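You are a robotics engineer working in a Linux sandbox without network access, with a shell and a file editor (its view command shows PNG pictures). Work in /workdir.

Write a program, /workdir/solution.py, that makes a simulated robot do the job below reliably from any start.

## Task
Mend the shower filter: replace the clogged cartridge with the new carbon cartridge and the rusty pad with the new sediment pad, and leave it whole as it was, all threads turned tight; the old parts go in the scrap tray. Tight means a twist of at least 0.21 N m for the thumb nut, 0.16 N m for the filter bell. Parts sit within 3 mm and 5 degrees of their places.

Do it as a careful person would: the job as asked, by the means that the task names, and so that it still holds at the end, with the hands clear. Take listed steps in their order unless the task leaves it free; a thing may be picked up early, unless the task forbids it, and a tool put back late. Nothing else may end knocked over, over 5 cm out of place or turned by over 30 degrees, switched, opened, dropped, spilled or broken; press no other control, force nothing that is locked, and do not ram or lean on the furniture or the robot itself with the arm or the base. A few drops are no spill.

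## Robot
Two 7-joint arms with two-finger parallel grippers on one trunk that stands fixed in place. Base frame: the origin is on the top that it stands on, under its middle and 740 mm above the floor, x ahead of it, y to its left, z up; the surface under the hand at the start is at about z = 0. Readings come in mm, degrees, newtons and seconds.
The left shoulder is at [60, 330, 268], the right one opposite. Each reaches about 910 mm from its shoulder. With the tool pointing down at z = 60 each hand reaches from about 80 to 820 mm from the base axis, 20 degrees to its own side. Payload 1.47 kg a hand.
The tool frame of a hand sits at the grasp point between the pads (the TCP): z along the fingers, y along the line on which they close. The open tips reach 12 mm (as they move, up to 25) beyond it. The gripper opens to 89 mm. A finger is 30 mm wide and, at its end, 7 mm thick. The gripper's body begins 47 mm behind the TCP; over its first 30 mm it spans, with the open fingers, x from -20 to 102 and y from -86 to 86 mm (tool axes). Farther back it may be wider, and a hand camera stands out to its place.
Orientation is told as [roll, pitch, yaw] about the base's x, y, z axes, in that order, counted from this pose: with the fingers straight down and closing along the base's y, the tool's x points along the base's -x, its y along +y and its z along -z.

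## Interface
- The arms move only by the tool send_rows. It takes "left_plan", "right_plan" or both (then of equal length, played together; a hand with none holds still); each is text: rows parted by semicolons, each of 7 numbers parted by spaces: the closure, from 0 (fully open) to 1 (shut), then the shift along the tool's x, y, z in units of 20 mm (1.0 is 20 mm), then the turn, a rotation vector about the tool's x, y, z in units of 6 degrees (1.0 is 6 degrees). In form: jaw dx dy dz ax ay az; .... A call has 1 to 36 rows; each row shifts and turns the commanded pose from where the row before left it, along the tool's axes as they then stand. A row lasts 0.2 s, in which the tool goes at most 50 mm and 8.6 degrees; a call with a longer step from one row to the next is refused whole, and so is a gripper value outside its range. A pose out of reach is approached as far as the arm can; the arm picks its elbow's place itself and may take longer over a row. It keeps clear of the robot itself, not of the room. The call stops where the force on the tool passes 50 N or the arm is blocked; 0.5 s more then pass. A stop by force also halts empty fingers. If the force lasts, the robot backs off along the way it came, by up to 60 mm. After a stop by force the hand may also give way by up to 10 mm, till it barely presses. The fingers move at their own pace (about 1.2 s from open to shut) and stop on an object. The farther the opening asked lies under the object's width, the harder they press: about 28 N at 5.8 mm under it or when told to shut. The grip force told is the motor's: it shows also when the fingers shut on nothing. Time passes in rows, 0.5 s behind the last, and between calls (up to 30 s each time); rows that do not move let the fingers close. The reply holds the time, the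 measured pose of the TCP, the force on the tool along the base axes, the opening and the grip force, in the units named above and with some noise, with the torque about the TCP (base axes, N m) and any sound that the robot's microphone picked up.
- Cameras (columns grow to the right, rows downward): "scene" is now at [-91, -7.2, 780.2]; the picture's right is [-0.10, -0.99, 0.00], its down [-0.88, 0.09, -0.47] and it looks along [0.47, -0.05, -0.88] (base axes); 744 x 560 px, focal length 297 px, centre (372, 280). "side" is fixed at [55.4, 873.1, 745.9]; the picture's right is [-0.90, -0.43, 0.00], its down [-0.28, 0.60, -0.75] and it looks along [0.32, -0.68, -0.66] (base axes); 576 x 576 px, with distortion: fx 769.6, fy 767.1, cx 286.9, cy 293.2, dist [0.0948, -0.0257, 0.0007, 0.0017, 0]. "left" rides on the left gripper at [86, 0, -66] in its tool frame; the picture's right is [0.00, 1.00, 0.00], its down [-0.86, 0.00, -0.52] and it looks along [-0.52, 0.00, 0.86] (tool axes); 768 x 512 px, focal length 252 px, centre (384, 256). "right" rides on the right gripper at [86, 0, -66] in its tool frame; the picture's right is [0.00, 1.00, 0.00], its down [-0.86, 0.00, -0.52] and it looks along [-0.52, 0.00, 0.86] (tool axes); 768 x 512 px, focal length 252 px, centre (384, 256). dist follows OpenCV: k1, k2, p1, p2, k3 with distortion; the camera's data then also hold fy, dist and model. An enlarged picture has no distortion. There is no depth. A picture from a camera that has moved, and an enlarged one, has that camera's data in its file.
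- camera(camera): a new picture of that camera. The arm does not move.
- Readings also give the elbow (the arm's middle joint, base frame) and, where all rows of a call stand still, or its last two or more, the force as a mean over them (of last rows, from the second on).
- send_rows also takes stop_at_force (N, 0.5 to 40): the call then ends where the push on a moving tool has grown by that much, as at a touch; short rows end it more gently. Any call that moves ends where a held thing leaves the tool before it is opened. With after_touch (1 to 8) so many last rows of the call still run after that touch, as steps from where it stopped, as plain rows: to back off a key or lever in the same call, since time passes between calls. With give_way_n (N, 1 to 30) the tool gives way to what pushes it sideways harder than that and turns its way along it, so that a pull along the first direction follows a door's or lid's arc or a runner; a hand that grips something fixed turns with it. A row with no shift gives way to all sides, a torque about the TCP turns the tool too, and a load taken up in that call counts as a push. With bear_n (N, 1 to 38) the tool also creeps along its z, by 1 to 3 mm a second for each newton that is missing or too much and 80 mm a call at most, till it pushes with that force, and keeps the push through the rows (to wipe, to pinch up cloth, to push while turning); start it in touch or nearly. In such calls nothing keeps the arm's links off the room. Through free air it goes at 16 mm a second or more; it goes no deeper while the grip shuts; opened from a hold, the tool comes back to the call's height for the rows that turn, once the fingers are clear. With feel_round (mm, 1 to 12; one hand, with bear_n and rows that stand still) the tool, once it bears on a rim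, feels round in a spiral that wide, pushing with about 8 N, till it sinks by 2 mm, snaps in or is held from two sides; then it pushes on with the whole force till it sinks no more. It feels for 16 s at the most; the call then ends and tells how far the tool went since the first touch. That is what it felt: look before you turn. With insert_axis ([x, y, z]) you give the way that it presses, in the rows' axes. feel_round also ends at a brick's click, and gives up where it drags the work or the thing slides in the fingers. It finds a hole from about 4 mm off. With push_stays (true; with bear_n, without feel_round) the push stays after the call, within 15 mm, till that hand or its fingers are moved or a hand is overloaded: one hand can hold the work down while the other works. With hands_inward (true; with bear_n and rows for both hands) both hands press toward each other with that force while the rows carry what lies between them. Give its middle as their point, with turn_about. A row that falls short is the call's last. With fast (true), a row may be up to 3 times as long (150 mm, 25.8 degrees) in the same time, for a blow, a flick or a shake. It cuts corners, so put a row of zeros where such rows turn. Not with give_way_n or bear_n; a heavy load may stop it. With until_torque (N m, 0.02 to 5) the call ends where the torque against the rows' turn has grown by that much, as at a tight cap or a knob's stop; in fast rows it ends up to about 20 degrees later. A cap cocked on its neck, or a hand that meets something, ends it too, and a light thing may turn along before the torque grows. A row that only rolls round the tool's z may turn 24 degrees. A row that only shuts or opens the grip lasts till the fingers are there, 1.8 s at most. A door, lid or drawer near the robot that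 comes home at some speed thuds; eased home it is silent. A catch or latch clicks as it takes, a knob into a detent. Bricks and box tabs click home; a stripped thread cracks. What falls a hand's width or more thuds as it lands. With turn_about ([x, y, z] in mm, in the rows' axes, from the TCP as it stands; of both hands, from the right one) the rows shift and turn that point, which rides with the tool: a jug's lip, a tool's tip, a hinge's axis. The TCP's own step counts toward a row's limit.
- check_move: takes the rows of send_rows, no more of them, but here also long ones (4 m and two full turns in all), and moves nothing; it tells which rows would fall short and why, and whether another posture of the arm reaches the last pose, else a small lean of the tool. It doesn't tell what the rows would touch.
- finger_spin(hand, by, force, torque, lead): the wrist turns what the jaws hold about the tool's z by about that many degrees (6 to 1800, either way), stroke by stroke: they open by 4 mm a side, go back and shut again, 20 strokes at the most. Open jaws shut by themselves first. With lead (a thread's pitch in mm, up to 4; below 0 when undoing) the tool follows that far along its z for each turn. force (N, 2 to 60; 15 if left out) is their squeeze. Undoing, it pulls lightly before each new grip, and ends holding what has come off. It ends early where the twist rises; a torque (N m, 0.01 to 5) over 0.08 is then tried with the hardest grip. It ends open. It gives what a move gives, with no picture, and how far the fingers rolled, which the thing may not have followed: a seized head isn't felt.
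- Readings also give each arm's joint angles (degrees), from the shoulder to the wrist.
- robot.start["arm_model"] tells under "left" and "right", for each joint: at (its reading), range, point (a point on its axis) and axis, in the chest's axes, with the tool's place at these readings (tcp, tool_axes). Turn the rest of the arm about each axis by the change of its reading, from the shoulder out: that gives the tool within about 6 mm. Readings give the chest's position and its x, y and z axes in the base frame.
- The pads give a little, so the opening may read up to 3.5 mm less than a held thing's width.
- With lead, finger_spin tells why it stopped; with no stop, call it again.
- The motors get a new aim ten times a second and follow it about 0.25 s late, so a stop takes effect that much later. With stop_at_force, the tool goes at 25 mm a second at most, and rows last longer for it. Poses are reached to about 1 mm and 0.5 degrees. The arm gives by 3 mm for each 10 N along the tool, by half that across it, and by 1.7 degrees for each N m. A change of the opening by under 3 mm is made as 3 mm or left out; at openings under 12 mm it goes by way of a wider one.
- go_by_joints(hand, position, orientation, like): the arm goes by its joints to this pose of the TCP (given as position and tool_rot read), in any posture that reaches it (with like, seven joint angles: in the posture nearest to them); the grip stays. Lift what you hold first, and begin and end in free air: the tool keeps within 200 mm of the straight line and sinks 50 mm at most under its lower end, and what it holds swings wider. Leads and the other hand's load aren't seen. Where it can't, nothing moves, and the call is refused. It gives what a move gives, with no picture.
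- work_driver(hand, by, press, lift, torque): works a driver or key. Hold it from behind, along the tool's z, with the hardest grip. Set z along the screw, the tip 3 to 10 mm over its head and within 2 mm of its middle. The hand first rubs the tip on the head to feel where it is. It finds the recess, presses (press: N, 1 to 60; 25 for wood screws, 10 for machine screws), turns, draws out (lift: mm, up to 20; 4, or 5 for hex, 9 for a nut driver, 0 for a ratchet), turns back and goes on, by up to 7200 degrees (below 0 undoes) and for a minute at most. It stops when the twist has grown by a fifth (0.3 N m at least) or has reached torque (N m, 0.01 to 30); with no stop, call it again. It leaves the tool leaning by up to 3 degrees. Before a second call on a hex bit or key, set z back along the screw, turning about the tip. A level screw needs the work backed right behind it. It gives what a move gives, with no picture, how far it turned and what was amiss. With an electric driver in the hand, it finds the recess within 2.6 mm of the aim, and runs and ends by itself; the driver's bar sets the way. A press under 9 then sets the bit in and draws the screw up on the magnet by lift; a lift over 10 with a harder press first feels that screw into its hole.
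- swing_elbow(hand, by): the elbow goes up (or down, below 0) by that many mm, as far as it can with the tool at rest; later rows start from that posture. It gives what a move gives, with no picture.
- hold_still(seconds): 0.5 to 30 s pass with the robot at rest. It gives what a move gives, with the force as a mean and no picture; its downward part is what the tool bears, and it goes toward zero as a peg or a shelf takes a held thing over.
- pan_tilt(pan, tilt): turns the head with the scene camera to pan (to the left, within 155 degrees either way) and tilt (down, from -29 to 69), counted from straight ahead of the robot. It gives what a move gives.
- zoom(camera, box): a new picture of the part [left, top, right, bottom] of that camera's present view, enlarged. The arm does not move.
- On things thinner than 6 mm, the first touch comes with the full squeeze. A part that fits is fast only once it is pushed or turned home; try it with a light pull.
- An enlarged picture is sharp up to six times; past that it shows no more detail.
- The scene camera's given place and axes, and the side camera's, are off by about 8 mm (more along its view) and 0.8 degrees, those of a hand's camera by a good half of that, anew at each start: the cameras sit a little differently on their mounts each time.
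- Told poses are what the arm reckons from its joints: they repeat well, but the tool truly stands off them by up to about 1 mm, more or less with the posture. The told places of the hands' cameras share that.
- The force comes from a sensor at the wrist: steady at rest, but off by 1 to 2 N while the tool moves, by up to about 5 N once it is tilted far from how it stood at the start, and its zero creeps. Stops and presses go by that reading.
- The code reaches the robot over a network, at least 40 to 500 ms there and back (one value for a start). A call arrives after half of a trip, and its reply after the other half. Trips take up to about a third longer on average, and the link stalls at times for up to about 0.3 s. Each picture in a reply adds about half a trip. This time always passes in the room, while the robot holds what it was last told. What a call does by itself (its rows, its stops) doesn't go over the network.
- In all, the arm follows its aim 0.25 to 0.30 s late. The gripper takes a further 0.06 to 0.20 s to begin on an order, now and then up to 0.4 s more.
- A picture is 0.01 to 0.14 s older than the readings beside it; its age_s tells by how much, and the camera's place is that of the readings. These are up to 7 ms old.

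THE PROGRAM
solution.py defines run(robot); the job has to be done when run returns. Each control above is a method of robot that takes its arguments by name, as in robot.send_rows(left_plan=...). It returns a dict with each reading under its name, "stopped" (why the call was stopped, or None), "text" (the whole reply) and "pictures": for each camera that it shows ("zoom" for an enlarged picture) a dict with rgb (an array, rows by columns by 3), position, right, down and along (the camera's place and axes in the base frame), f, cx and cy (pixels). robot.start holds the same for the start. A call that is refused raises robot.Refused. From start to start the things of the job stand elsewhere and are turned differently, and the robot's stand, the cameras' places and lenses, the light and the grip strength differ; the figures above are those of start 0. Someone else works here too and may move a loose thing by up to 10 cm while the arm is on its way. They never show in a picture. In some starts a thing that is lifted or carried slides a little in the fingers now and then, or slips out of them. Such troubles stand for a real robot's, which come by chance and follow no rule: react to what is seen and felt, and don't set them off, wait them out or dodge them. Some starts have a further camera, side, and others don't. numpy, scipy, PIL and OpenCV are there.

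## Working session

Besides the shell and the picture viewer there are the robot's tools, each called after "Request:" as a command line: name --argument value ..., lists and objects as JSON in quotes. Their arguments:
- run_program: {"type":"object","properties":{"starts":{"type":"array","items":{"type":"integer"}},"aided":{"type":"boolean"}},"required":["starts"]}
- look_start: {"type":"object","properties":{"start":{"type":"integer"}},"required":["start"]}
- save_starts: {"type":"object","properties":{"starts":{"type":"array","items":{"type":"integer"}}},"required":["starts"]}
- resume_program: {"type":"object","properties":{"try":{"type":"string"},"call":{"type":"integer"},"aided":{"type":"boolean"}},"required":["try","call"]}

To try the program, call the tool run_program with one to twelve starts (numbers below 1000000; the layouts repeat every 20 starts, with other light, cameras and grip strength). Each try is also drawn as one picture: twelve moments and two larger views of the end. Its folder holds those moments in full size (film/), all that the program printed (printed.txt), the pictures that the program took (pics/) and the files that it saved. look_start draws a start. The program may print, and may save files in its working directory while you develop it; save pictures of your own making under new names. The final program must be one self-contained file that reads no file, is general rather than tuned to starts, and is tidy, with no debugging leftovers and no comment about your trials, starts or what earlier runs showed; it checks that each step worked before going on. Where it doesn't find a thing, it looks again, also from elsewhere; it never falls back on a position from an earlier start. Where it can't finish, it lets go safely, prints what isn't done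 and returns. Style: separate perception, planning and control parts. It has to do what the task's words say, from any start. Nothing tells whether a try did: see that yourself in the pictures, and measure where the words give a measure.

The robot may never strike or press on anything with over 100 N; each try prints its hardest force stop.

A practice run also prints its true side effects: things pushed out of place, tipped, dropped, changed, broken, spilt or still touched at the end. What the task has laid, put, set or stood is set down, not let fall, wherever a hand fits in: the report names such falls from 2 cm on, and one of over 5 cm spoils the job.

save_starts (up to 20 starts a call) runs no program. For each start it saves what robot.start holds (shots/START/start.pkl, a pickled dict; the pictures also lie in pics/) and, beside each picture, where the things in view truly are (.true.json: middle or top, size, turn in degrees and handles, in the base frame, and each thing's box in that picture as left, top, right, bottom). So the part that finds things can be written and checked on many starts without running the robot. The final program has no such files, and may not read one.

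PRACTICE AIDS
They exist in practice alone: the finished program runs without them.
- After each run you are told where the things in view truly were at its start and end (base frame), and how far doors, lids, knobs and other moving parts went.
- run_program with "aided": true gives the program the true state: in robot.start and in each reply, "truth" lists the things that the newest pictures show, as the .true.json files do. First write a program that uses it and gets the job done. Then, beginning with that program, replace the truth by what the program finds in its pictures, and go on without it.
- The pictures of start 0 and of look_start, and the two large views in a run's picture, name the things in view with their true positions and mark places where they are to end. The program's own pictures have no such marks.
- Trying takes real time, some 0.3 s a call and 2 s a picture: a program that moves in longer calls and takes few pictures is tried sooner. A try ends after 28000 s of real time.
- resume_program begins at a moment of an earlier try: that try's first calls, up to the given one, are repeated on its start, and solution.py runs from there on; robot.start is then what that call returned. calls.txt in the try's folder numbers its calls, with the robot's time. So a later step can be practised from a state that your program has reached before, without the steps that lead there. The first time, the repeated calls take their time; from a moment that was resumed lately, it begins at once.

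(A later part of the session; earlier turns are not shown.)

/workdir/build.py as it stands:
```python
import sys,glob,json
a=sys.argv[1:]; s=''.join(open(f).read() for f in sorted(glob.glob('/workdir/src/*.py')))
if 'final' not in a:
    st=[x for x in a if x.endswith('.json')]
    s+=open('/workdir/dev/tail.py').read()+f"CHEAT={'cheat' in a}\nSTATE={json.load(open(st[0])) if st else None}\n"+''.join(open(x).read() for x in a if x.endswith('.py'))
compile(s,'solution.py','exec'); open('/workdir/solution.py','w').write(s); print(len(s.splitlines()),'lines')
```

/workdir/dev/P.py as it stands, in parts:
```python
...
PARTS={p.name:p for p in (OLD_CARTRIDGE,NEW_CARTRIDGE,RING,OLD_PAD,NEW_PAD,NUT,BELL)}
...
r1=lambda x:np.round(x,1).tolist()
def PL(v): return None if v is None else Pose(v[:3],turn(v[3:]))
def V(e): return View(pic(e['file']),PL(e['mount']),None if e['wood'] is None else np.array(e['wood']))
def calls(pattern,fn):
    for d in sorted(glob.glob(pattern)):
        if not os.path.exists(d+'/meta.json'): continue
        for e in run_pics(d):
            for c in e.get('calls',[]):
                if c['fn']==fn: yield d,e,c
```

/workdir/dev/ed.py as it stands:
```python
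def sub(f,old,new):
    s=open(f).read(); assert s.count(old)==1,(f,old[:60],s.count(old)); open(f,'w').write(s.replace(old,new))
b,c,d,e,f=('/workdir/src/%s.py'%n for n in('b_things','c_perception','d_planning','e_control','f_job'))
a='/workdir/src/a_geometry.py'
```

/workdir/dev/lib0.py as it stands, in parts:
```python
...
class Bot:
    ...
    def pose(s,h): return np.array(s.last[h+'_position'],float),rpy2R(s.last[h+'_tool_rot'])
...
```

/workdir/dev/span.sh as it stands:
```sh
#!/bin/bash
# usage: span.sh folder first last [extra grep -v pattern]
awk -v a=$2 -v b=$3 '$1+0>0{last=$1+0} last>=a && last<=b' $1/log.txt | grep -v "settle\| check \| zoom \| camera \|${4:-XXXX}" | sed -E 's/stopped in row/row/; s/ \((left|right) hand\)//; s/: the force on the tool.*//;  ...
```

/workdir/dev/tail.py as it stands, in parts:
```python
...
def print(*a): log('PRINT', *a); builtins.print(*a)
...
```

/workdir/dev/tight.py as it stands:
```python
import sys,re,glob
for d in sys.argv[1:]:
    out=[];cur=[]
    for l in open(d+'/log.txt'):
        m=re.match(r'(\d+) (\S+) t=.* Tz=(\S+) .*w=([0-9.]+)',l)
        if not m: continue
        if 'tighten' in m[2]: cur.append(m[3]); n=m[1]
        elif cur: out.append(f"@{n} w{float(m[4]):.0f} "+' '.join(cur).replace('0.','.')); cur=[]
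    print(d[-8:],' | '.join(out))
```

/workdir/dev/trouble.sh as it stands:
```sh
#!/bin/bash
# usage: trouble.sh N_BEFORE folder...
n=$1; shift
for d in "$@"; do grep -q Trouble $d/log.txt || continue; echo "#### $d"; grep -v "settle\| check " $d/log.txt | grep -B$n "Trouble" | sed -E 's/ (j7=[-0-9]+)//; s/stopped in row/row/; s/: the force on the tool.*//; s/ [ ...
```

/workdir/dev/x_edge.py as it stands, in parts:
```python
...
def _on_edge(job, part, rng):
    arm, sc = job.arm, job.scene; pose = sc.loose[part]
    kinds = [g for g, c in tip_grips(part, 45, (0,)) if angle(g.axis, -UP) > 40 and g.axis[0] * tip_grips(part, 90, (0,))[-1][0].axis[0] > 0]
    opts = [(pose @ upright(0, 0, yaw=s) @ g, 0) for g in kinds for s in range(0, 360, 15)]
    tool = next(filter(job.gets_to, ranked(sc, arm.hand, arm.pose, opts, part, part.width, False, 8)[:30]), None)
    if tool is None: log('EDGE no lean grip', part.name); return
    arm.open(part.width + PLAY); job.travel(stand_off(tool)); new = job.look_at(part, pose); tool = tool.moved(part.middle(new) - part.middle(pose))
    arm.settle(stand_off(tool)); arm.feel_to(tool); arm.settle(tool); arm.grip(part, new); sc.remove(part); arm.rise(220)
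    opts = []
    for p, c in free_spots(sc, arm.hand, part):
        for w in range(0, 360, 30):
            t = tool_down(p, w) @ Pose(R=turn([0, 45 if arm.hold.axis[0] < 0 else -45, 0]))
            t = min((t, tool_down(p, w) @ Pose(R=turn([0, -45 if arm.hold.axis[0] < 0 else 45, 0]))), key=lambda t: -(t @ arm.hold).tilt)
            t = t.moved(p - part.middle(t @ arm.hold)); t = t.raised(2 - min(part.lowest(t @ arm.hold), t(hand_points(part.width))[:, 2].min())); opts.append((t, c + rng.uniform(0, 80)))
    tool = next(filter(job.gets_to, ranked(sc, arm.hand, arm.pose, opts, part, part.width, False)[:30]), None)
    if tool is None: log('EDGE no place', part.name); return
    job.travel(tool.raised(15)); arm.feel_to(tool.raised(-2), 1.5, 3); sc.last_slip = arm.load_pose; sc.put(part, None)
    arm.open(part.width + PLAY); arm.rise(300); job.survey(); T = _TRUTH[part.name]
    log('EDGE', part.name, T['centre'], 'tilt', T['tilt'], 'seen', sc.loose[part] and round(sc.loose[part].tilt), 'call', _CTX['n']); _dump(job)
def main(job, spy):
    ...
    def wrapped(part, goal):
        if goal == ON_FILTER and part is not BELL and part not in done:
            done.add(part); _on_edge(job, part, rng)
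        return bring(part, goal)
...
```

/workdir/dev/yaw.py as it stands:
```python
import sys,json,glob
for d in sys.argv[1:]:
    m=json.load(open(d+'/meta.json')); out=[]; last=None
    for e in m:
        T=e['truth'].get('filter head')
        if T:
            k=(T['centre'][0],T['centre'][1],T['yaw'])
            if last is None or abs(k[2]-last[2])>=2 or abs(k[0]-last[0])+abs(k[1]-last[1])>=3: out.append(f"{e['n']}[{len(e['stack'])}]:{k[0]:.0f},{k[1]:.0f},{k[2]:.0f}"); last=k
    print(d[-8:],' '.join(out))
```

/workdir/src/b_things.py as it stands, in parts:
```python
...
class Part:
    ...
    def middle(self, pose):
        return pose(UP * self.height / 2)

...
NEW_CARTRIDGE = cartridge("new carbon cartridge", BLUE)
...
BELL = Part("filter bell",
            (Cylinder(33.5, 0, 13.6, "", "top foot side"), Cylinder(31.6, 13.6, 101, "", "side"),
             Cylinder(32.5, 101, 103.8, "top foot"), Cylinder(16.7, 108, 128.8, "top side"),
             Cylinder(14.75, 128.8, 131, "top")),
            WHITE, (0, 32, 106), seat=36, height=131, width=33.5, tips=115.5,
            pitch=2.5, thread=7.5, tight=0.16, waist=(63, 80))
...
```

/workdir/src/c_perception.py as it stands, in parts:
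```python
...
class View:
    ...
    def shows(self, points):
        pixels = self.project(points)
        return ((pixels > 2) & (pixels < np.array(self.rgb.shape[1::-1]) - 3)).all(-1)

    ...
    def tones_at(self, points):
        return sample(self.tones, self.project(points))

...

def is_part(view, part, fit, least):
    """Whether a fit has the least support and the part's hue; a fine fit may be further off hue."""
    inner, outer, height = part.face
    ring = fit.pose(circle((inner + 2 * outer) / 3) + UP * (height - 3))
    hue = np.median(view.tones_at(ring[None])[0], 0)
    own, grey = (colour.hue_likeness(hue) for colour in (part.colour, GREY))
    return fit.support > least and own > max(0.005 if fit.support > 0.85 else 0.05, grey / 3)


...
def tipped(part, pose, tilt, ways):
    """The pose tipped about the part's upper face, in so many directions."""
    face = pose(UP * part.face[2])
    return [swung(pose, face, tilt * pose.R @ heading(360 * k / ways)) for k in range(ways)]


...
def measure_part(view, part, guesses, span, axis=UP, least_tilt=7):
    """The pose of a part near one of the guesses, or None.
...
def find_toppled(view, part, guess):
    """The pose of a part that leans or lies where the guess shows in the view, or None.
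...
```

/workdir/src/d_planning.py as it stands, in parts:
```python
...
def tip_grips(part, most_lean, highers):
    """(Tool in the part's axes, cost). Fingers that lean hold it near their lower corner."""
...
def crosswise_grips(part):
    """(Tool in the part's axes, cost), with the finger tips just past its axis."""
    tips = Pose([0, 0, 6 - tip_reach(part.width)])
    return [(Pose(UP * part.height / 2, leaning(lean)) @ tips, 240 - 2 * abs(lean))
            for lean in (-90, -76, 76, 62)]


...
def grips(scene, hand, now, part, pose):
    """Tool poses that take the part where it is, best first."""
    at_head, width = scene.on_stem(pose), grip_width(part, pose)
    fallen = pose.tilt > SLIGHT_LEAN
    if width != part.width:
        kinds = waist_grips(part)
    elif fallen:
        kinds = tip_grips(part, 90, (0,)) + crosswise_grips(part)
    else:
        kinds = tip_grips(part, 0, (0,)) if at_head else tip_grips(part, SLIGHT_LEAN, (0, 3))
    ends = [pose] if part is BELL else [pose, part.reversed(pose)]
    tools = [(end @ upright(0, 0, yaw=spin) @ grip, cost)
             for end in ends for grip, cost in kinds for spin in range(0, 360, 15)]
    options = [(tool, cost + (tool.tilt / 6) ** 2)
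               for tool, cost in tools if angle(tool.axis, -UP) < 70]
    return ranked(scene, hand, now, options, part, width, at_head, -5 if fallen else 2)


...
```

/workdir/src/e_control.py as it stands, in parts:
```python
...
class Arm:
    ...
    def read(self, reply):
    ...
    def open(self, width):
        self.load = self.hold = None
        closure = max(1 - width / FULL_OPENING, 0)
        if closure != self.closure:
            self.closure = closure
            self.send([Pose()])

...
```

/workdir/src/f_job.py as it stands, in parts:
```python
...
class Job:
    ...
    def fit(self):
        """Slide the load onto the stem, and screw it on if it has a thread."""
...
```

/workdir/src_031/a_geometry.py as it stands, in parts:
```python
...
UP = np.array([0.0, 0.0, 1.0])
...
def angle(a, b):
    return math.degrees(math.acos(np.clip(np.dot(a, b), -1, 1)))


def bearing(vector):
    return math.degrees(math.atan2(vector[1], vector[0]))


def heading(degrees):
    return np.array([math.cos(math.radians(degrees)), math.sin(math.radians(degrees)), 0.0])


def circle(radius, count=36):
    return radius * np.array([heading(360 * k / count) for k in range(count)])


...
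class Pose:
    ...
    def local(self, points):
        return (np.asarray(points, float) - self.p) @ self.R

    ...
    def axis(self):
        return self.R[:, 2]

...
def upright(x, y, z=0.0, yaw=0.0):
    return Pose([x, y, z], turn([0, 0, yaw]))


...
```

```bash
cd /workdir && for d in runs/036_*; do echo $d; grep "^EDGE" $d/log.txt | cut -c1-220; done; python dev/yaw.py runs/036_*; python dev/tight.py runs/036_* | cut -c1-190
```

```text
runs/036_start170
EDGE new carbon cartridge [163.0, 182.0, 24.0] tilt 90 seen 90 call 328
EDGE no lean grip mineral ring
EDGE no lean grip new sediment pad
EDGE no lean grip thumb nut
EDGE end [('clogged c', 25.0, 0), ('new carbo', 67.0, 0), ('mineral r', 96.0, 0), ('rusty pad', 10.0, 0), ('new sedim', 110.0, 0), ('thumb nut', 123.0, 0), ('filter be', 102.0, 0)]
runs/036_start171
EDGE new carbon cartridge [184.0, 519.0, 24.0] tilt 90 seen 90 call 356
EDGE no lean grip mineral ring
EDGE no lean grip new sediment pad
EDGE no lean grip thumb nut
EDGE end [('clogged c', 25.0, 0), ('new carbo', 67.0, 0), ('mineral r', 96.0, 0), ('rusty pad', 10.0, 0), ('new sedim', 110.0, 0), ('thumb nut', 123.0, 0), ('filter be', 102.0, 0)]
runs/036_start173
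EDGE new carbon cartridge [208.0, -271.0, 24.0] tilt 90 seen 89 call 413
EDGE no lean grip mineral ring
EDGE no lean grip new sediment pad
EDGE no lean grip thumb nut
EDGE end [('clogged c', 25.0, 0), ('new carbo', 67.0, 180), ('mineral r', 96.0, 0), ('rusty pad', 10.0, 0), ('new sedim', 110.0, 0), ('thumb nut', 123.0, 0), ('filter be', 102.0, 0)]
runs/036_start174
EDGE no lean grip mineral ring
EDGE no lean grip new sediment pad
EDGE no lean grip thumb nut
EDGE end [('clogged c', 25.0, 0), ('new carbo', 67.0, 0), ('mineral r', 96.0, 0), ('rusty pad', 10.0, 0), ('new sedim', 110.0, 0), ('thumb nut', 123.0, 0), ('filter be', 102.0, 0)]
start170 11[5]:165,-15,-65
start171 11[5]:179,179,-116 203[3]:176,181,-117 769[5]:175,181,-119
start173 9[5]:131,68,-86
start174 11[5]:238,82,-83 590[3]:238,83,-86
start170 @680 w46 .08 .11 .14 .16 .11 .01 -.06 .16 .21 .26 .29 .38 .43 | @749 w51 .17 .2 .23 .27 .29
start171 @692 w46 .14 -.04 .13 .02 .3 .35 .15 .34 .45 | @765 w51 .15 .15 .15 .18 .3 .3 .31 .7
start173 @683 w46 .16 .17 .18 .2 .3 .32 .37 .44 .55 | @756 w50 .16 .2 .22 .26 .3 .32
start174 @586 w46 .11 .12 .15 .16 .21 .25 .3 .38 .42 | @660 w51 .14 .17 .2 .24 .27 .3
```

```bash
cd /workdir && dev/span.sh runs/036_start171 750 766 | sed 's/.*screw_on\///' | cut -c1-140 | tail -14; dev/span.sh runs/036_start171 356 410 | cut -c1-140 | head -32
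```

```text
spin/roll l p=[175.9,181.9,177.0] r=[-0.2,-0.1,40.6] F=[0.4,-2.6,4.8] Tz=0.05 j7=-26 w=33.3/28  
open l p=[175.9,181.8,176.9] r=[-0.2,-0.2,40.6] F=[-0.2,0.4,1.4] Tz=0.01 j7=-26 w=50.9/0  
roll_to/roll l p=[175.4,182.1,176.5] r=[0.2,0.1,-93.8] F=[-0.2,0.0,0.9] Tz=0.01 j7=157 w=50.9/0  
grip l p=[175.4,180.6,176.8] r=[0.2,0.1,-94.6] F=[1.9,0.2,1.1] Tz=0.01 j7=156 w=33.3/27  
spin/roll l p=[174.8,181.5,175.7] r=[0.1,0.5,151.1] F=[-0.3,0.3,0.9] Tz=0.05 j7=66 w=33.3/28 STOP row 30: the torque grew by 
tighten/press_and_roll/roll l p=[174.9,181.5,175.7] r=[0.1,0.5,148.9] F=[-3.0,2.2,8.8] Tz=0.15 j7=64 w=33.3/28  
tighten/press_and_roll/roll l p=[174.8,181.6,175.7] r=[0.1,0.6,145.9] F=[1.0,-0.7,5.0] Tz=0.15 j7=62 w=33.3/27  
tighten/press_and_roll/roll l p=[174.8,181.7,175.6] r=[0.1,0.7,143.1] F=[1.1,-0.9,6.8] Tz=0.15 j7=60 w=33.3/28  
tighten/press_and_roll/roll l p=[174.8,181.7,175.6] r=[0.1,0.7,139.7] F=[0.9,0.5,8.3] Tz=0.18 j7=57 w=33.3/28  
tighten/press_and_roll/roll l p=[174.8,181.7,175.6] r=[0.0,0.6,136.8] F=[0.9,0.3,7.6] Tz=0.3 j7=54 w=33.3/28  
tighten/press_and_roll/roll l p=[174.9,181.8,175.6] r=[0.1,0.7,134.2] F=[0.1,-1.0,6.8] Tz=0.3 j7=52 w=33.3/28  
tighten/press_and_roll/roll l p=[174.9,181.7,175.5] r=[0.0,0.6,131.2] F=[-0.5,3.4,9.0] Tz=0.31 j7=50 w=33.3/28  
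tighten/press_and_roll/roll l p=[174.8,181.8,175.5] r=[-0.1,0.7,128.7] F=[-0.5,0.9,6.9] Tz=0.7 j7=48 w=33.6/28  
766 deliver/release/open l p=[174.8,181.8,175.4] r=[-0.1,0.7,128.7] F=[-0.2,0.2,0.8] Tz=0.01 j7=48 w=50.9/0  
   PART new carbon cartridge NONE sup 0.36 foot [186.9,522.3,0.1] err [1.3,-3.1,-3.9] Ttilt 90 Tyaw 29.0
   TOPPLED new carbon cartridge ok sup 0.83 mid [183.3,518.4,22.8] axis [0.48,-0.88,0.01] err [-0.7,-0.6,-1.2] Ttilt 90 Tyaw 29.0
   BOARD ok sup 0.96 p [262.1,389.9,-0.0] yaw 0.7 err [-0.9,-1.1,-0.0] Ttilt 0 Tyaw -89.0
EDGE new carbon cartridge [184.0, 519.0, 24.0] tilt 90 seen 90 call 356
==== new carbon cartridge -> on the filter (call 356)
361 open l p=[300.1,149.8,380.3] r=[-0.2,-0.1,83.3] F=[0.5,0.3,0.7] Tz=0.0 j7=-28 w=66.9/0  
362 travel/move l p=[198.9,524.1,183.3] r=[-15.0,-0.8,-61.7] F=[0.4,0.4,0.6] Tz=0.0 j7=110 w=66.9/0  
363 travel/feel_to l p=[198.3,523.1,84.5] r=[-15.1,-0.2,-61.4] F=[0.2,0.4,1.1] Tz=0.01 j7=113 w=66.9/0  
   PART new carbon cartridge NONE sup 0.99 foot [173.6,537.6,23.5] err [-0.4,0.1,-0.5] Ttilt 90 Tyaw 29.0
   TOPPLED new carbon cartridge NONE sup 0.99 mid [183.6,519.1,23.4] axis [0.48,-0.88,-0.0] err [-0.4,0.1,-0.6] Ttilt 90 Tyaw 29.0
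PRINT Trouble: the new carbon cartridge is not where it was expected.
366 recover/get_clear/rise/feel_to l p=[198.1,524.2,184.8] r=[-14.9,-0.3,-61.4] F=[0.4,0.2,0.3] Tz=0.0 j7=111 w=66.9/0  
367 recover/survey/open l p=[198.2,524.3,184.9] r=[-15.0,-0.3,-61.4] F=[0.4,0.2,0.4] Tz=0.0 j7=111 w=89.0/0  
369 recover/survey/visit/travel/move l p=[216.8,51.6,376.6] r=[0.3,1.3,29.8] F=[0.4,0.7,0.6] Tz=0.0 j7=-56 w=89.0/0  
370 recover/survey/visit/travel/move l p=[219.6,-0.3,397.9] r=[0.5,-0.2,0.2] F=[0.3,0.1,0.9] Tz=0.01 j7=-83 w=89.0/0  
374 recover/survey/look l p=[220.1,0.0,400.2] r=[0.2,0.3,0.3] F=[0.2,0.4,0.9] Tz=0.0 j7=-83 w=89.0/0  
   FINDHEAD ok sup 1.00 p [175.6,180.5,0.5] yaw 63.3 err [-0.4,-0.5,0.5] Ttilt 0 Tyaw -117.0
   TRAY ok sup 0.98 p [295.6,7.7,-0.0] yaw 90.5 err [-0.4,-0.3,-0.0] Ttilt 0 Tyaw -89.0
   PART new sediment pad ok sup 0.99 foot [318.5,319.1,6.8] err [-2.2,-1.9,1.6] Ttilt 13 Tyaw 162.0
   PART filter bell ok sup 0.87 foot [228.9,-198.8,0.5] err [-0.1,0.2,-0.0] Ttilt 0 Tyaw 114.0
   PART thumb nut ok sup 0.94 foot [319.8,198.9,-0.4] err [-1.2,-0.1,-0.4] Ttilt 0 Tyaw 98.0
   PART rusty pad ok sup 0.98 foot [295.0,-27.7,3.3] err [-1.0,0.3,-0.7] Ttilt 0 Tyaw -165.0
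   PART mineral ring ok sup 0.99 foot [319.1,519.4,0.0] err [-1.9,-1.6,0.0] Ttilt 0 Tyaw -18.0
   PART clogged cartridge ok sup 0.89 foot [295.1,42.0,4.2] err [-0.9,0.0,0.2] Ttilt 0 Tyaw -137.0
   PART new carbon cartridge ok sup 0.61 foot [173.0,536.6,23.9] err [-1.0,-0.9,-0.1] Ttilt 90 Tyaw 29.0
   BOARD ok sup 0.95 p [261.7,390.0,-0.0] yaw 0.6 err [-1.3,-1.0,-0.0] Ttilt 0 Tyaw -89.0 (old)
==== new carbon cartridge -> on the filter (call 383)
388 open l p=[220.0,0.0,400.1] r=[0.4,-0.2,0.3] F=[0.1,0.6,0.8] Tz=0.0 j7=-83 w=66.9/0  
389 travel/move l p=[198.0,472.3,205.8] r=[-12.0,-7.0,-90.6] F=[0.4,0.4,1.0] Tz=0.0 j7=91 w=66.9/0  
390 travel/move l p=[195.6,525.1,184.1] r=[-15.4,0.0,-61.3] F=[0.0,0.5,0.9] Tz=0.02 j7=112 w=66.9/0  
391 travel/feel_to l p=[197.5,523.6,84.2] r=[-15.0,-0.1,-61.5] F=[0.7,0.1,0.7] Tz=0.0 j7=114 w=66.9/0  
   PART new carbon cartridge NONE sup 0.98 foot [173.7,537.5,23.7] err [-0.3,0.1,-0.4] Ttilt 90 Tyaw 29.0
```

```bash
cd /workdir && dev/trouble.sh 4 runs/036_start170 runs/036_start173 runs/036_start174 | cut -c1-190
```

```text
#### runs/036_start170
356 deliver/release t=524.0 l p=[262.4,332.9,86.8] r=[-0.9,55.1,119.2] F=[-1.4,-0.2,0.0] Tz=0.16 w=66.8/0  
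357 zoom deliver/release/look_at/measure/zoom
   PART new carbon cartridge ok sup 1.00 foot [263.6,332.1,0.4] freez 0.4 freetilt 0.1 tilt 0.0 col [-0.26,0.41,-0.12] err [0.6,-0.9,0.4] Ttilt 0 Tyaw -79.0
358 deliver/release/rise/move t=526.0 l p=[262.2,332.3,204.9] r=[-1.0,54.7,119.2] F=[-1.7,-0.4,-0.1] Tz=0.22 w=66.8/0  
PRINT Trouble: the left arm cannot bring the new carbon cartridge on the filter.
#### runs/036_start173
419 fetch/travel/feel_to t=639.2 l p=[210.2,-270.0,87.0] r=[0.0,-1.2,60.3] F=[-0.2,-0.1,-0.5] Tz=0.02 w=66.9/0  
420 zoom fetch/look_at/measure/zoom
   PART new carbon cartridge NONE sup 0.96 foot [198.4,-289.1,23.5] freez 23.5 freetilt 90.1 tilt 89.9 col [-0.1,0.19,-1.33] err [0.6,0.3,-0.5] Ttilt 90 Tyaw -29.0
   TOPPLED new carbon cartridge NONE sup 0.96 mid [208.6,-270.7,23.5] axis [0.49,0.87,-0.0] err [0.6,0.3,-0.5] Ttilt 90 Tyaw -29.0
PRINT Trouble: the new carbon cartridge is not where it was expected.
#### runs/036_start174
   PART clogged cartridge ok sup 0.96 foot [300.8,-61.2,4.2] freez 4.2 freetilt 0.0 tilt 0.0 col [0.09,-0.19,-0.66] err [-0.2,-0.2,0.2] Ttilt 0 Tyaw -106.0
294 deliver/release/rise/move t=486.1 l p=[301.3,-60.2,177.0] r=[0.1,0.3,85.0] F=[-0.3,-0.3,-0.8] Tz=0.0 w=66.8/0  
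296 _on_edge/travel/move t=487.5 l p=[301.1,-59.3,203.1] r=[0.1,0.2,85.1] F=[-0.1,-0.6,-1.0] Tz=0.0 w=66.8/0  
297 _on_edge/travel/move t=492.4 l p=[313.5,211.0,203.1] r=[-6.7,31.0,125.2] F=[-0.6,-1.3,0.0] Tz=0.08 w=66.8/0  [('left hand out of reach, approached as far as the arm c
PRINT Trouble: the arm fell short.
--
356 zoom recover/survey/search_part/measure/zoom
   PART clogged cartridge ok sup 0.94 foot [300.4,-61.2,4.2] freez 4.2 freetilt 0.1 tilt 0.0 col [0.06,-0.11,-0.33] err [-0.6,-0.2,0.2] Ttilt 0 Tyaw -106.0
   BOARD ok sup 0.88 p [285.5,274.9,-0.0] yaw -8.5 err [0.5,-0.1,-0.0] Ttilt 0 Tyaw -99.0 (old)
==== new carbon cartridge -> on the filter (call 356)
PRINT Trouble: the right arm cannot bring the new carbon cartridge on the filter.
```

```bash
cd /workdir && python - <<'E'
exec(open('dev/ed.py').read())
sub(c,'''def is_part(view, part, fit, least):
    """Whether a fit has the least support and the part's hue; a fine fit may be further off hue."""
    inner, outer, height = part.face
    ring = fit.pose(circle((inner + 2 * outer) / 3) + UP * (height - 3))
    hue = np.median(view.tones_at(ring[None])[0], 0)
''','''def hue_of(view, part, pose):
    """The tones of a part's upper face, or of its rim where it is seen from its side."""
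    inner, outer, height = part.face
    eye = pose.local(view.pose.p)
    if eye[2] - height > math.hypot(eye[0], eye[1]) / 2:
        points = circle((inner + 2 * outer) / 3)
    else:
        points = outer * np.array([heading(bearing(eye) + by) for by in range(-50, 51, 5)])
    return np.median(view.tones_at(pose(points + UP * (height - 3))[None])[0], 0)


def is_part(view, part, fit, least):
    """Whether a fit has the least support and the part's hue; a fine fit may be further off hue."""
    hue = hue_of(view, part, fit.pose)
''')
sub(d,"tip_grips(part, 90, (0,)) + crosswise_grips(part)","tip_grips(part, 90, (0, 3)) + crosswise_grips(part)")
s=open('dev/x_edge.py').read().replace("kinds = [g for g, c in tip_grips(part, 45, (0,)) if angle(g.axis, -UP) > 40 and g.axis[0] * tip_grips(part, 90, (0,))[-1][0].axis[0] > 0]","kinds = [g for g, c in tip_grips(part, 45, (3,)) if angle(g.axis, -UP) > 40 and g.axis[0] < 0]")
s=s.replace("part is not BELL and part not in done","part not in (BELL, NEW_CARTRIDGE) and part not in done")
open('dev/x_edge.py','w').write(s)
E
cat > dev/t_hue.py <<'E'
# is_part on all logged fits that were near the truth, and on logged false ones
exec(open('/workdir/dev/P.py').read())
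import collections
from multiprocessing import Pool
def one(a):
    d,e,c=a; part=PARTS[c['part']]; T=e['truth'].get(part.name)
    if not T or not 20<T['tilt']<160 or 'load' in e['tag']: return None
    v=V(e); g=PL(c['guess'])
    if np.linalg.norm(part.middle(g)-T['centre'])>30 or not v.shows(np.array(T['centre'])): return None
    p=measure_part(v,part,[g]+tipped(part,upright(*part.middle(g)[:2],g.p[2],g.yaw),14,8),16) or find_toppled(v,part,g)
    return part.name,d[-12:],e['n'],None if p is None else round(float(np.linalg.norm(part.middle(p)-T['centre'])),1),None if p is None else r1(hue_of(v,part,p)*100)
L=[x for pat in sys.argv[1:] for x in calls(pat,'part')]
cv2.setNumThreads(1)
with Pool(2) as P_: R=[r for r in P_.map(one,L,chunksize=4) if r]
for n in PARTS:
    r=[x for x in R if x[0]==n]
    if r: print(n,len(r),'missed',[(x[1],x[2]) for x in r if x[3] is None][:12],'far',[(x[1],x[2],x[3]) for x in r if x[3] and x[3]>10][:6],'hues',np.percentile([x[4] for x in r if x[4]],[0,50,100],axis=0)[:,:2].round().tolist())
E
python dev/t_hue.py 'runs/036_*' 'runs/020_*' 'runs/031_start160' 'runs/030_start15[06]'; python build.py dev/x_edge.py
```

```text
new carbon cartridge 19 missed [('036_start171', 347)] far [] hues [[-48.0, 50.0], [-44.0, 55.0], [-38.0, 68.0]]
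thumb nut 20 missed [('031_start160', 670)] far [] hues [[-11.0, 15.0], [-10.0, 17.0], [-9.0, 17.0]]
filter bell 37 missed [('030_start156', 622)] far [('030_start150', 242, 29.7), ('030_start150', 264, 22.7), ('030_start150', 282, 20.7), ('030_start150', 303, 23.4), ('030_start150', 322, 22.4), ('030_start150', 342, 23.2)] hues [[-9.0, 2.0], [-8.0, 13.0], [-4.0, 16.0]]
1932 lines
```

Request:
run_program --starts '[175,176,177,178]' --aided true

```text
start 175: the program ran to its end; ended at 1446 s after 907 calls; force stops 0; side effects: none; picture: runs/037_start175/film.png
truly, at the start (base frame, mm): filter head middle [178.0, -25.0, 64.0], turned -101.0 degrees; new carbon cartridge middle [263.0, 129.0, 29.0], turned -102.0 degrees; mineral ring middle [178.0, -25.0, 96.0], turned -101.0 degrees; new sediment pad middle [347.0, 93.0, 12.0], turned 82.0 degrees; thumb nut middle [178.0, -25.0, 123.0], turned -101.0 degrees; filter bell middle [178.0, -25.0, 102.0], turned -101.0 degrees; clogged cartridge middle [178.0, -25.0, 67.0], turned -101.0 degrees; rusty pad middle [178.0, -25.0, 110.0], turned -101.0 degrees; scrap top [284.0, -193.0, 4.0], turned -85.0 degrees; scrap tray middle [284.0, -193.0, 15.0], turned -85.0 degrees; yellow t-shirt middle [470.0, -146.0, 28.0], its own corners (two of the hem, then the upper outer ends) [[407.0, -128.0, 2.0], [436.0, -215.0, 2.0], [466.0, -242.0, 1.0], [426.0, -64.0, 1.0]], the middle of its top edge [570.0, -167.0, 2.0], 20% lying open; shower filter leaflet middle [497.0, 274.0, 133.0], turned -87.0 degrees; spares board middle [292.0, 158.0, 4.0], turned -88.0 degrees; folded blue t-shirt middle [467.0, -475.0, 31.0], turned -89.0 degrees
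truly, at the end (base frame, mm): filter head middle [180.0, -24.0, 64.0], turned -99.0 degrees; new carbon cartridge middle [180.0, -24.0, 67.0], turned -123.0 degrees; mineral ring middle [180.0, -24.0, 96.0], turned 161.0 degrees; new sediment pad middle [180.0, -24.0, 110.0], turned -123.0 degrees; thumb nut middle [180.0, -24.0, 123.0], turned -60.0 degrees; filter bell middle [180.0, -24.0, 102.0], turned -69.0 degrees; clogged cartridge middle [287.0, -227.0, 25.0], turned -105.0 degrees; rusty pad middle [281.0, -160.0, 10.0], turned -86.0 degrees; scrap top [284.0, -193.0, 4.0], turned -85.0 degrees; spares board middle [292.0, 158.0, 4.0], turned -88.0 degrees; scrap tray middle [284.0, -193.0, 15.0], turned -85.0 degrees
Trouble: the thumb nut does not come off.
Trouble: the mineral ring is not where it was expected.
The filter is mended and the old parts are in the scrap tray.

start 176: the program ran to its end; ended at 913 s after 706 calls; force stops 0; side effects: none; picture: runs/037_start176/film.png
truly, at the start (base frame, mm): filter head middle [228.0, 85.0, 64.0], turned -68.0 degrees; new carbon cartridge middle [228.0, 335.0, 26.0], turned -51.0 degrees; mineral ring middle [228.0, 85.0, 96.0], turned -68.0 degrees; new sediment pad middle [270.0, 219.0, 14.0], turned -143.0 degrees; thumb nut middle [228.0, 85.0, 123.0], turned -68.0 degrees; filter bell middle [228.0, 85.0, 102.0], turned -68.0 degrees; clogged cartridge middle [228.0, 85.0, 67.0], turned -68.0 degrees; rusty pad middle [228.0, 85.0, 110.0], turned -68.0 degrees; scrap top [280.0, -88.0, 4.0], turned -91.0 degrees; shower filter leaflet middle [489.0, 404.0, 133.0], turned -96.0 degrees; spares board middle [281.0, 294.0, 4.0], turned -101.0 degrees; yellow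 t-shirt middle [470.0, 4.0, 28.0], its own corners (two of the hem, then the upper outer ends) [[407.0, 22.0, 2.0], [436.0, -65.0, 2.0], [466.0, -92.0, 1.0], [426.0, 86.0, 1.0]], the middle of its top edge [570.0, -17.0, 2.0], 20% lying open; iron heat dial middle [820.0, -25.0, 218.0], turned to 0.0 degrees (shut 0.0, open 270.0); scrap tray middle [280.0, -88.0, 15.0], turned -91.0 degrees; iron middle [820.0, -40.0, 215.0], turned 90.0 degrees; folded blue t-shirt middle [467.0, -325.0, 31.0], turned -89.0 degrees
truly, at the end (base frame, mm): filter head middle [228.0, 85.0, 64.0], turned -68.0 degrees; new carbon cartridge middle [228.0, 85.0, 67.0], turned -112.0 degrees; mineral ring middle [228.0, 85.0, 96.0], turned -155.0 degrees; new sediment pad middle [147.0, -143.0, 24.0], turned 91.0 degrees; thumb nut middle [317.0, 170.0, 7.0], turned -112.0 degrees; filter bell middle [258.0, -279.0, 66.0], turned 159.0 degrees; clogged cartridge middle [281.0, -55.0, 25.0], turned -90.0 degrees; rusty pad middle [279.0, -124.0, 10.0], turned -90.0 degrees; scrap top [280.0, -88.0, 4.0], turned -91.0 degrees; scrap tray middle [280.0, -88.0, 15.0], turned -91.0 degrees; yellow t-shirt middle [470.0, 4.0, 28.0], its own corners (two of the hem, then the upper outer ends) [[407.0, 22.0, 2.0], [436.0, -65.0, 2.0], [466.0, -92.0, 1.0], [426.0, 86.0, 1.0]], the middle of its top edge [570.0, -17.0, 2.0], 20% lying open
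truly, parts that move: iron heat dial turns from 0 (shut) to 270 (open) degrees: 0 at the start, 0 to 0 on the way, 0 at the end
Trouble: the thumb nut left the fingers.
Trouble: the new sediment pad is not where it was expected.
Trouble: the new sediment pad is not where it was expected.
Trouble: the new sediment pad is not where it was expected.
Trouble: the new sediment pad is not where it was expected.
Trouble: the left arm cannot bring the new sediment pad on the filter.
Trouble: the right arm cannot bring the new sediment pad on the filter.
Trouble: the left arm cannot bring the new sediment pad on the filter.
Giving up: the left arm cannot bring the new sediment pad on the filter.
Not done: the new sediment pad is to go on the filter.
Not done: the thumb nut is to go on the filter.
Not done: the filter bell is to go on the filter.

start 177: the program ran to its end; ended at 1401 s after 974 calls; force stops 0; side effects: none; picture: runs/037_start177/film.png
truly, at the start (base frame, mm): filter head middle [178.0, 7.0, 64.0], turned -116.0 degrees; new carbon cartridge middle [181.0, 260.0, 26.0], turned 81.0 degrees; mineral ring middle [178.0, 7.0, 96.0], turned -116.0 degrees; new sediment pad middle [207.0, 130.0, 14.0], turned 27.0 degrees; thumb nut middle [178.0, 7.0, 123.0], turned -116.0 degrees; filter bell middle [178.0, 7.0, 102.0], turned -116.0 degrees; clogged cartridge middle [178.0, 7.0, 67.0], turned -116.0 degrees; rusty pad middle [178.0, 7.0, 110.0], turned -116.0 degrees; scrap top [241.0, -181.0, 4.0], turned -95.0 degrees; shower filter leaflet middle [450.0, 308.0, 133.0], turned -88.0 degrees; yellow t-shirt middle [420.0, -96.0, 28.0], its own corners (two of the hem, then the upper outer ends) [[357.0, -78.0, 2.0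], [386.0, -165.0, 2.0], [416.0, -192.0, 1.0], [376.0, -14.0, 1.0]], the middle of its top edge [520.0, -117.0, 2.0], 20% lying open; scrap tray middle [241.0, -181.0, 15.0], turned -95.0 degrees; spares board middle [240.0, 195.0, 4.0], turned -90.0 degrees; folded blue t-shirt middle [417.0, -425.0, 31.0], turned -89.0 degrees; folded blue t-shirt middle [427.0, -421.0, 10.0], turned -91.0 degrees; iron heat dial middle [770.0, -125.0, 218.0], turned to 0.0 degrees (shut 0.0, open 270.0)
truly, at the end (base frame, mm): filter head middle [177.0, 7.0, 64.0], turned -118.0 degrees; new carbon cartridge middle [177.0, 7.0, 67.0], turned 122.0 degrees; mineral ring middle [177.0, 7.0, 96.0], turned 1.0 degrees; new sediment pad middle [177.0, 7.0, 110.0], turned -133.0 degrees; thumb nut middle [177.0, 7.0, 123.0], turned -80.0 degrees; filter bell middle [177.0, 7.0, 102.0], turned -170.0 degrees; clogged cartridge middle [239.0, -216.0, 25.0], turned -100.0 degrees; rusty pad middle [246.0, -145.0, 10.0], turned -137.0 degrees; scrap top [241.0, -181.0, 4.0], turned -95.0 degrees; scrap tray middle [241.0, -181.0, 15.0], turned -95.0 degrees; yellow t-shirt middle [420.0, -96.0, 28.0], its own corners (two of the hem, then the upper outer ends) [[357.0, -78.0, 2.0], [386.0, -165.0, 2.0], [416.0, -192.0, 1.0], [376.0, -14.0, 1.0]], the middle of its top edge [520.0, -117.0, 2.0], 20% lying open; spares board middle [240.0, 195.0, 4.0], turned -90.0 degrees
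truly, parts that move: iron heat dial turns from 0 (shut) to 270 (open) degrees: 0 at the start, 0 to 0 on the way, 0 at the end
Trouble: the left arm cannot bring the new carbon cartridge on the filter.
Trouble: something is in the hand's way.
Trouble: something is in the hand's way.
The filter is mended and the old parts are in the scrap tray.

start 178: the program ran to its end; ended at 1382 s after 950 calls; force stops 0; side effects: none; picture: runs/037_start178/film.png
truly, at the start (base frame, mm): filter head middle [276.0, 101.0, 64.0], turned -90.0 degrees; new carbon cartridge middle [290.0, 373.0, 29.0], turned 66.0 degrees; mineral ring middle [276.0, 101.0, 96.0], turned -90.0 degrees; new sediment pad middle [255.0, 292.0, 14.0], turned -42.0 degrees; thumb nut middle [276.0, 101.0, 123.0], turned -90.0 degrees; filter bell middle [276.0, 101.0, 102.0], turned -90.0 degrees; clogged cartridge middle [276.0, 101.0, 67.0], turned -90.0 degrees; rusty pad middle [276.0, 101.0, 110.0], turned -90.0 degrees; scrap top [282.0, -87.0, 4.0], turned -107.0 degrees; shower filter leaflet middle [486.0, 448.0, 133.0], turned -91.0 degrees; spares board middle [286.0, 306.0, 4.0], turned -119.0 degrees; scrap tray middle [282.0, -87.0, 15.0], turned -107.0 degrees; yellow t-shirt middle [470.0, 4.0, 28.0], its own corners (two of the hem, then the upper outer ends) [[407.0, 22.0, 2.0], [436.0, -65.0, 2.0], [466.0, -92.0, 1.0], [426.0, 86.0, 1.0]], the middle of its top edge [570.0, -17.0, 2.0], 20% lying open
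truly, at the end (base frame, mm): filter head middle [275.0, 101.0, 64.0], turned -89.0 degrees; new carbon cartridge middle [276.0, 101.0, 67.0], turned -2.0 degrees; mineral ring middle [276.0, 101.0, 96.0], turned -122.0 degrees; new sediment pad middle [275.0, 101.0, 110.0], turned -37.0 degrees; thumb nut middle [275.0, 101.0, 123.0], turned -117.0 degrees; filter bell middle [275.0, 101.0, 102.0], turned -69.0 degrees; clogged cartridge middle [292.0, -55.0, 25.0], turned -129.0 degrees; rusty pad middle [274.0, -121.0, 10.0], turned -175.0 degrees; scrap top [282.0, -87.0, 4.0], turned -107.0 degrees; scrap tray middle [282.0, -87.0, 15.0], turned -107.0 degrees; yellow t-shirt middle [470.0, 4.0, 28.0], its own corners (two of the hem, then the upper outer ends) [[407.0, 22.0, 2.0], [436.0, -65.0, 2.0], [466.0, -92.0, 1.0], [426.0, 86.0, 1.0]], the middle of its top edge [570.0, -17.0, 2.0], 20% lying open
truly, parts that move: iron heat dial turns from 0 (shut) to 270 (open) degrees: 0 at the start, 0 to 0 on the way, 0 at the end
Trouble: the arm fell short.
Trouble: the arm fell short.
Trouble: the filter bell left the fingers.
Trouble: the filter bell left the fingers.
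The filter is mended and the old parts are in the scrap tray.
```

```bash
cd /workdir && for d in runs/037_*; do echo $d; grep "^EDGE" $d/log.txt | cut -c1-220; done; python dev/yaw.py runs/037_*; python dev/tight.py runs/037_* | cut -c1-190
```

```text
runs/037_start175
EDGE mineral ring [211.0, 148.0, 24.0] tilt 90 seen 89 call 444
EDGE new sediment pad [199.0, 101.0, 24.0] tilt 90 seen 89 call 579
EDGE thumb nut [229.0, 181.0, 14.0] tilt 90 seen 89 call 677
EDGE end [('clogged c', 25.0, 0), ('new carbo', 67.0, 0), ('mineral r', 96.0, 0), ('rusty pad', 10.0, 0), ('new sedim', 110.0, 180), ('thumb nut', 123.0, 0), ('filter be', 102.0, 0)]
runs/037_start176
EDGE mineral ring [159.0, -25.0, 24.0] tilt 90 seen 88 call 381
EDGE new sediment pad [147.0, -143.0, 24.0] tilt 90 seen 0 call 504
EDGE end [('clogged c', 25.0, 0), ('new carbo', 67.0, 0), ('mineral r', 96.0, 0), ('rusty pad', 10.0, 0), ('new sedim', 24.0, 90), ('thumb nut', 7.0, 180), ('filter be', 66.0, 0)]
runs/037_start177
EDGE thumb nut [180.0, 174.0, 7.0] tilt 180 seen 0 call 751
EDGE end [('clogged c', 25.0, 0), ('new carbo', 67.0, 0), ('mineral r', 96.0, 0), ('rusty pad', 10.0, 0), ('new sedim', 110.0, 0), ('thumb nut', 123.0, 180), ('filter be', 102.0, 0)]
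runs/037_start178
EDGE mineral ring [168.0, 83.0, 24.0] tilt 90 seen 88 call 366
EDGE new sediment pad [172.0, 47.0, 24.0] tilt 90 seen 89 call 535
EDGE thumb nut [160.0, -1.0, 7.0] tilt 180 seen 0 call 640
EDGE end [('clogged c', 25.0, 0), ('new carbo', 67.0, 0), ('mineral r', 96.0, 0), ('rusty pad', 10.0, 0), ('new sedim', 110.0, 0), ('thumb nut', 123.0, 180), ('filter be', 102.0, 0)]
start175 9[5]:178,-25,-101 247[4]:178,-24,-99
start176 10[5]:228,85,-68
start177 10[5]:178,7,-116 254[3]:176,8,-118
start178 9[5]:276,101,-90 755[3]:276,101,-88
start175 @818 w46 .14 .08 .0 .3 .37 .4 .47 .52 | @895 w50 .15 .19 .23 .26 .29 .3
start176 
start177 @886 w46 .08 .01 .27 .42 .48 .58 .55 | @959 w50 .18 .21 .25 .28 .31 .33
start178 @751 w46 .04 .03 .03 -.02 .07 .09 -.01 .14 .18 .2 .25 .29 .3 .38 .5 | @935 w50 .13 .17 .19 .23 .26 .27
```

```bash
cd /workdir; ls runs | tail -8; ls runs/037*; wc -l src/*.py; cat dev/trouble.sh; cat dev/span.sh
```

```text
036_start170
036_start171
036_start173
036_start174
037_start175
037_start176
037_start177
037_start178
runs/037_start175:
calls.txt
film
film.png
log.txt
meta.json
pics
printed.txt
solution.py
state_111.json
state_251.json
state_281.json
state_315.json
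state_337.json
state_370.json
state_444.json
state_49.json
state_496.json
state_579.json
state_677.json
state_822.json

runs/037_start176:
calls.txt
film
film.png
log.txt
meta.json
pics
printed.txt
solution.py
state_118.json
state_218.json
state_247.json
state_273.json
state_301.json
state_381.json
state_504.json
state_536.json
state_55.json
state_568.json
state_606.json
state_630.json
state_690.json
state_706.json

runs/037_start177:
calls.txt
film
film.png
log.txt
meta.json
pics
printed.txt
solution.py
state_132.json
state_262.json
state_290.json
state_321.json
state_350.json
state_427.json
state_580.json
state_59.json
state_668.json
state_751.json
state_890.json

runs/037_start178:
calls.txt
film
film.png
log.txt
meta.json
pics
printed.txt
solution.py
state_111.json
state_211.json
state_239.json
state_271.json
state_297.json
state_366.json
state_461.json
state_535.json
state_58.json
state_640.json
state_755.json
state_792.json
state_826.json
  124 src/a_geometry.py
  184 src/b_things.py
  402 src/c_perception.py
  426 src/d_planning.py
  216 src/e_control.py
  439 src/f_job.py
 1791 total
#!/bin/bash
# usage: trouble.sh N_BEFORE folder...
n=$1; shift
for d in "$@"; do grep -q Trouble $d/log.txt || continue; echo "#### $d"; grep -v "settle\| check " $d/log.txt | grep -B$n "Trouble" | sed -E 's/ (j7=[-0-9]+)//; s/stopped in row/row/; s/: the force on the tool.*//; s/ [0-9.]+s$//' | cut -c1-170; done
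#!/bin/bash
# usage: span.sh folder first last [extra grep -v pattern]
awk -v a=$2 -v b=$3 '$1+0>0{last=$1+0} last>=a && last<=b' $1/log.txt | grep -v "settle\| check \| zoom \| camera \|${4:-XXXX}" | sed -E 's/stopped in row/row/; s/ \((left|right) hand\)//; s/: the force on the tool.*//; s/ t=[0-9.]+//; s/ [0-9.]+s$//; s/fetch\///; s/feel_to\/feel_to/feel_to/; s/move\/move/move/; s/ freez.*col \[[^]]*\]//' | cut -c1-150
```

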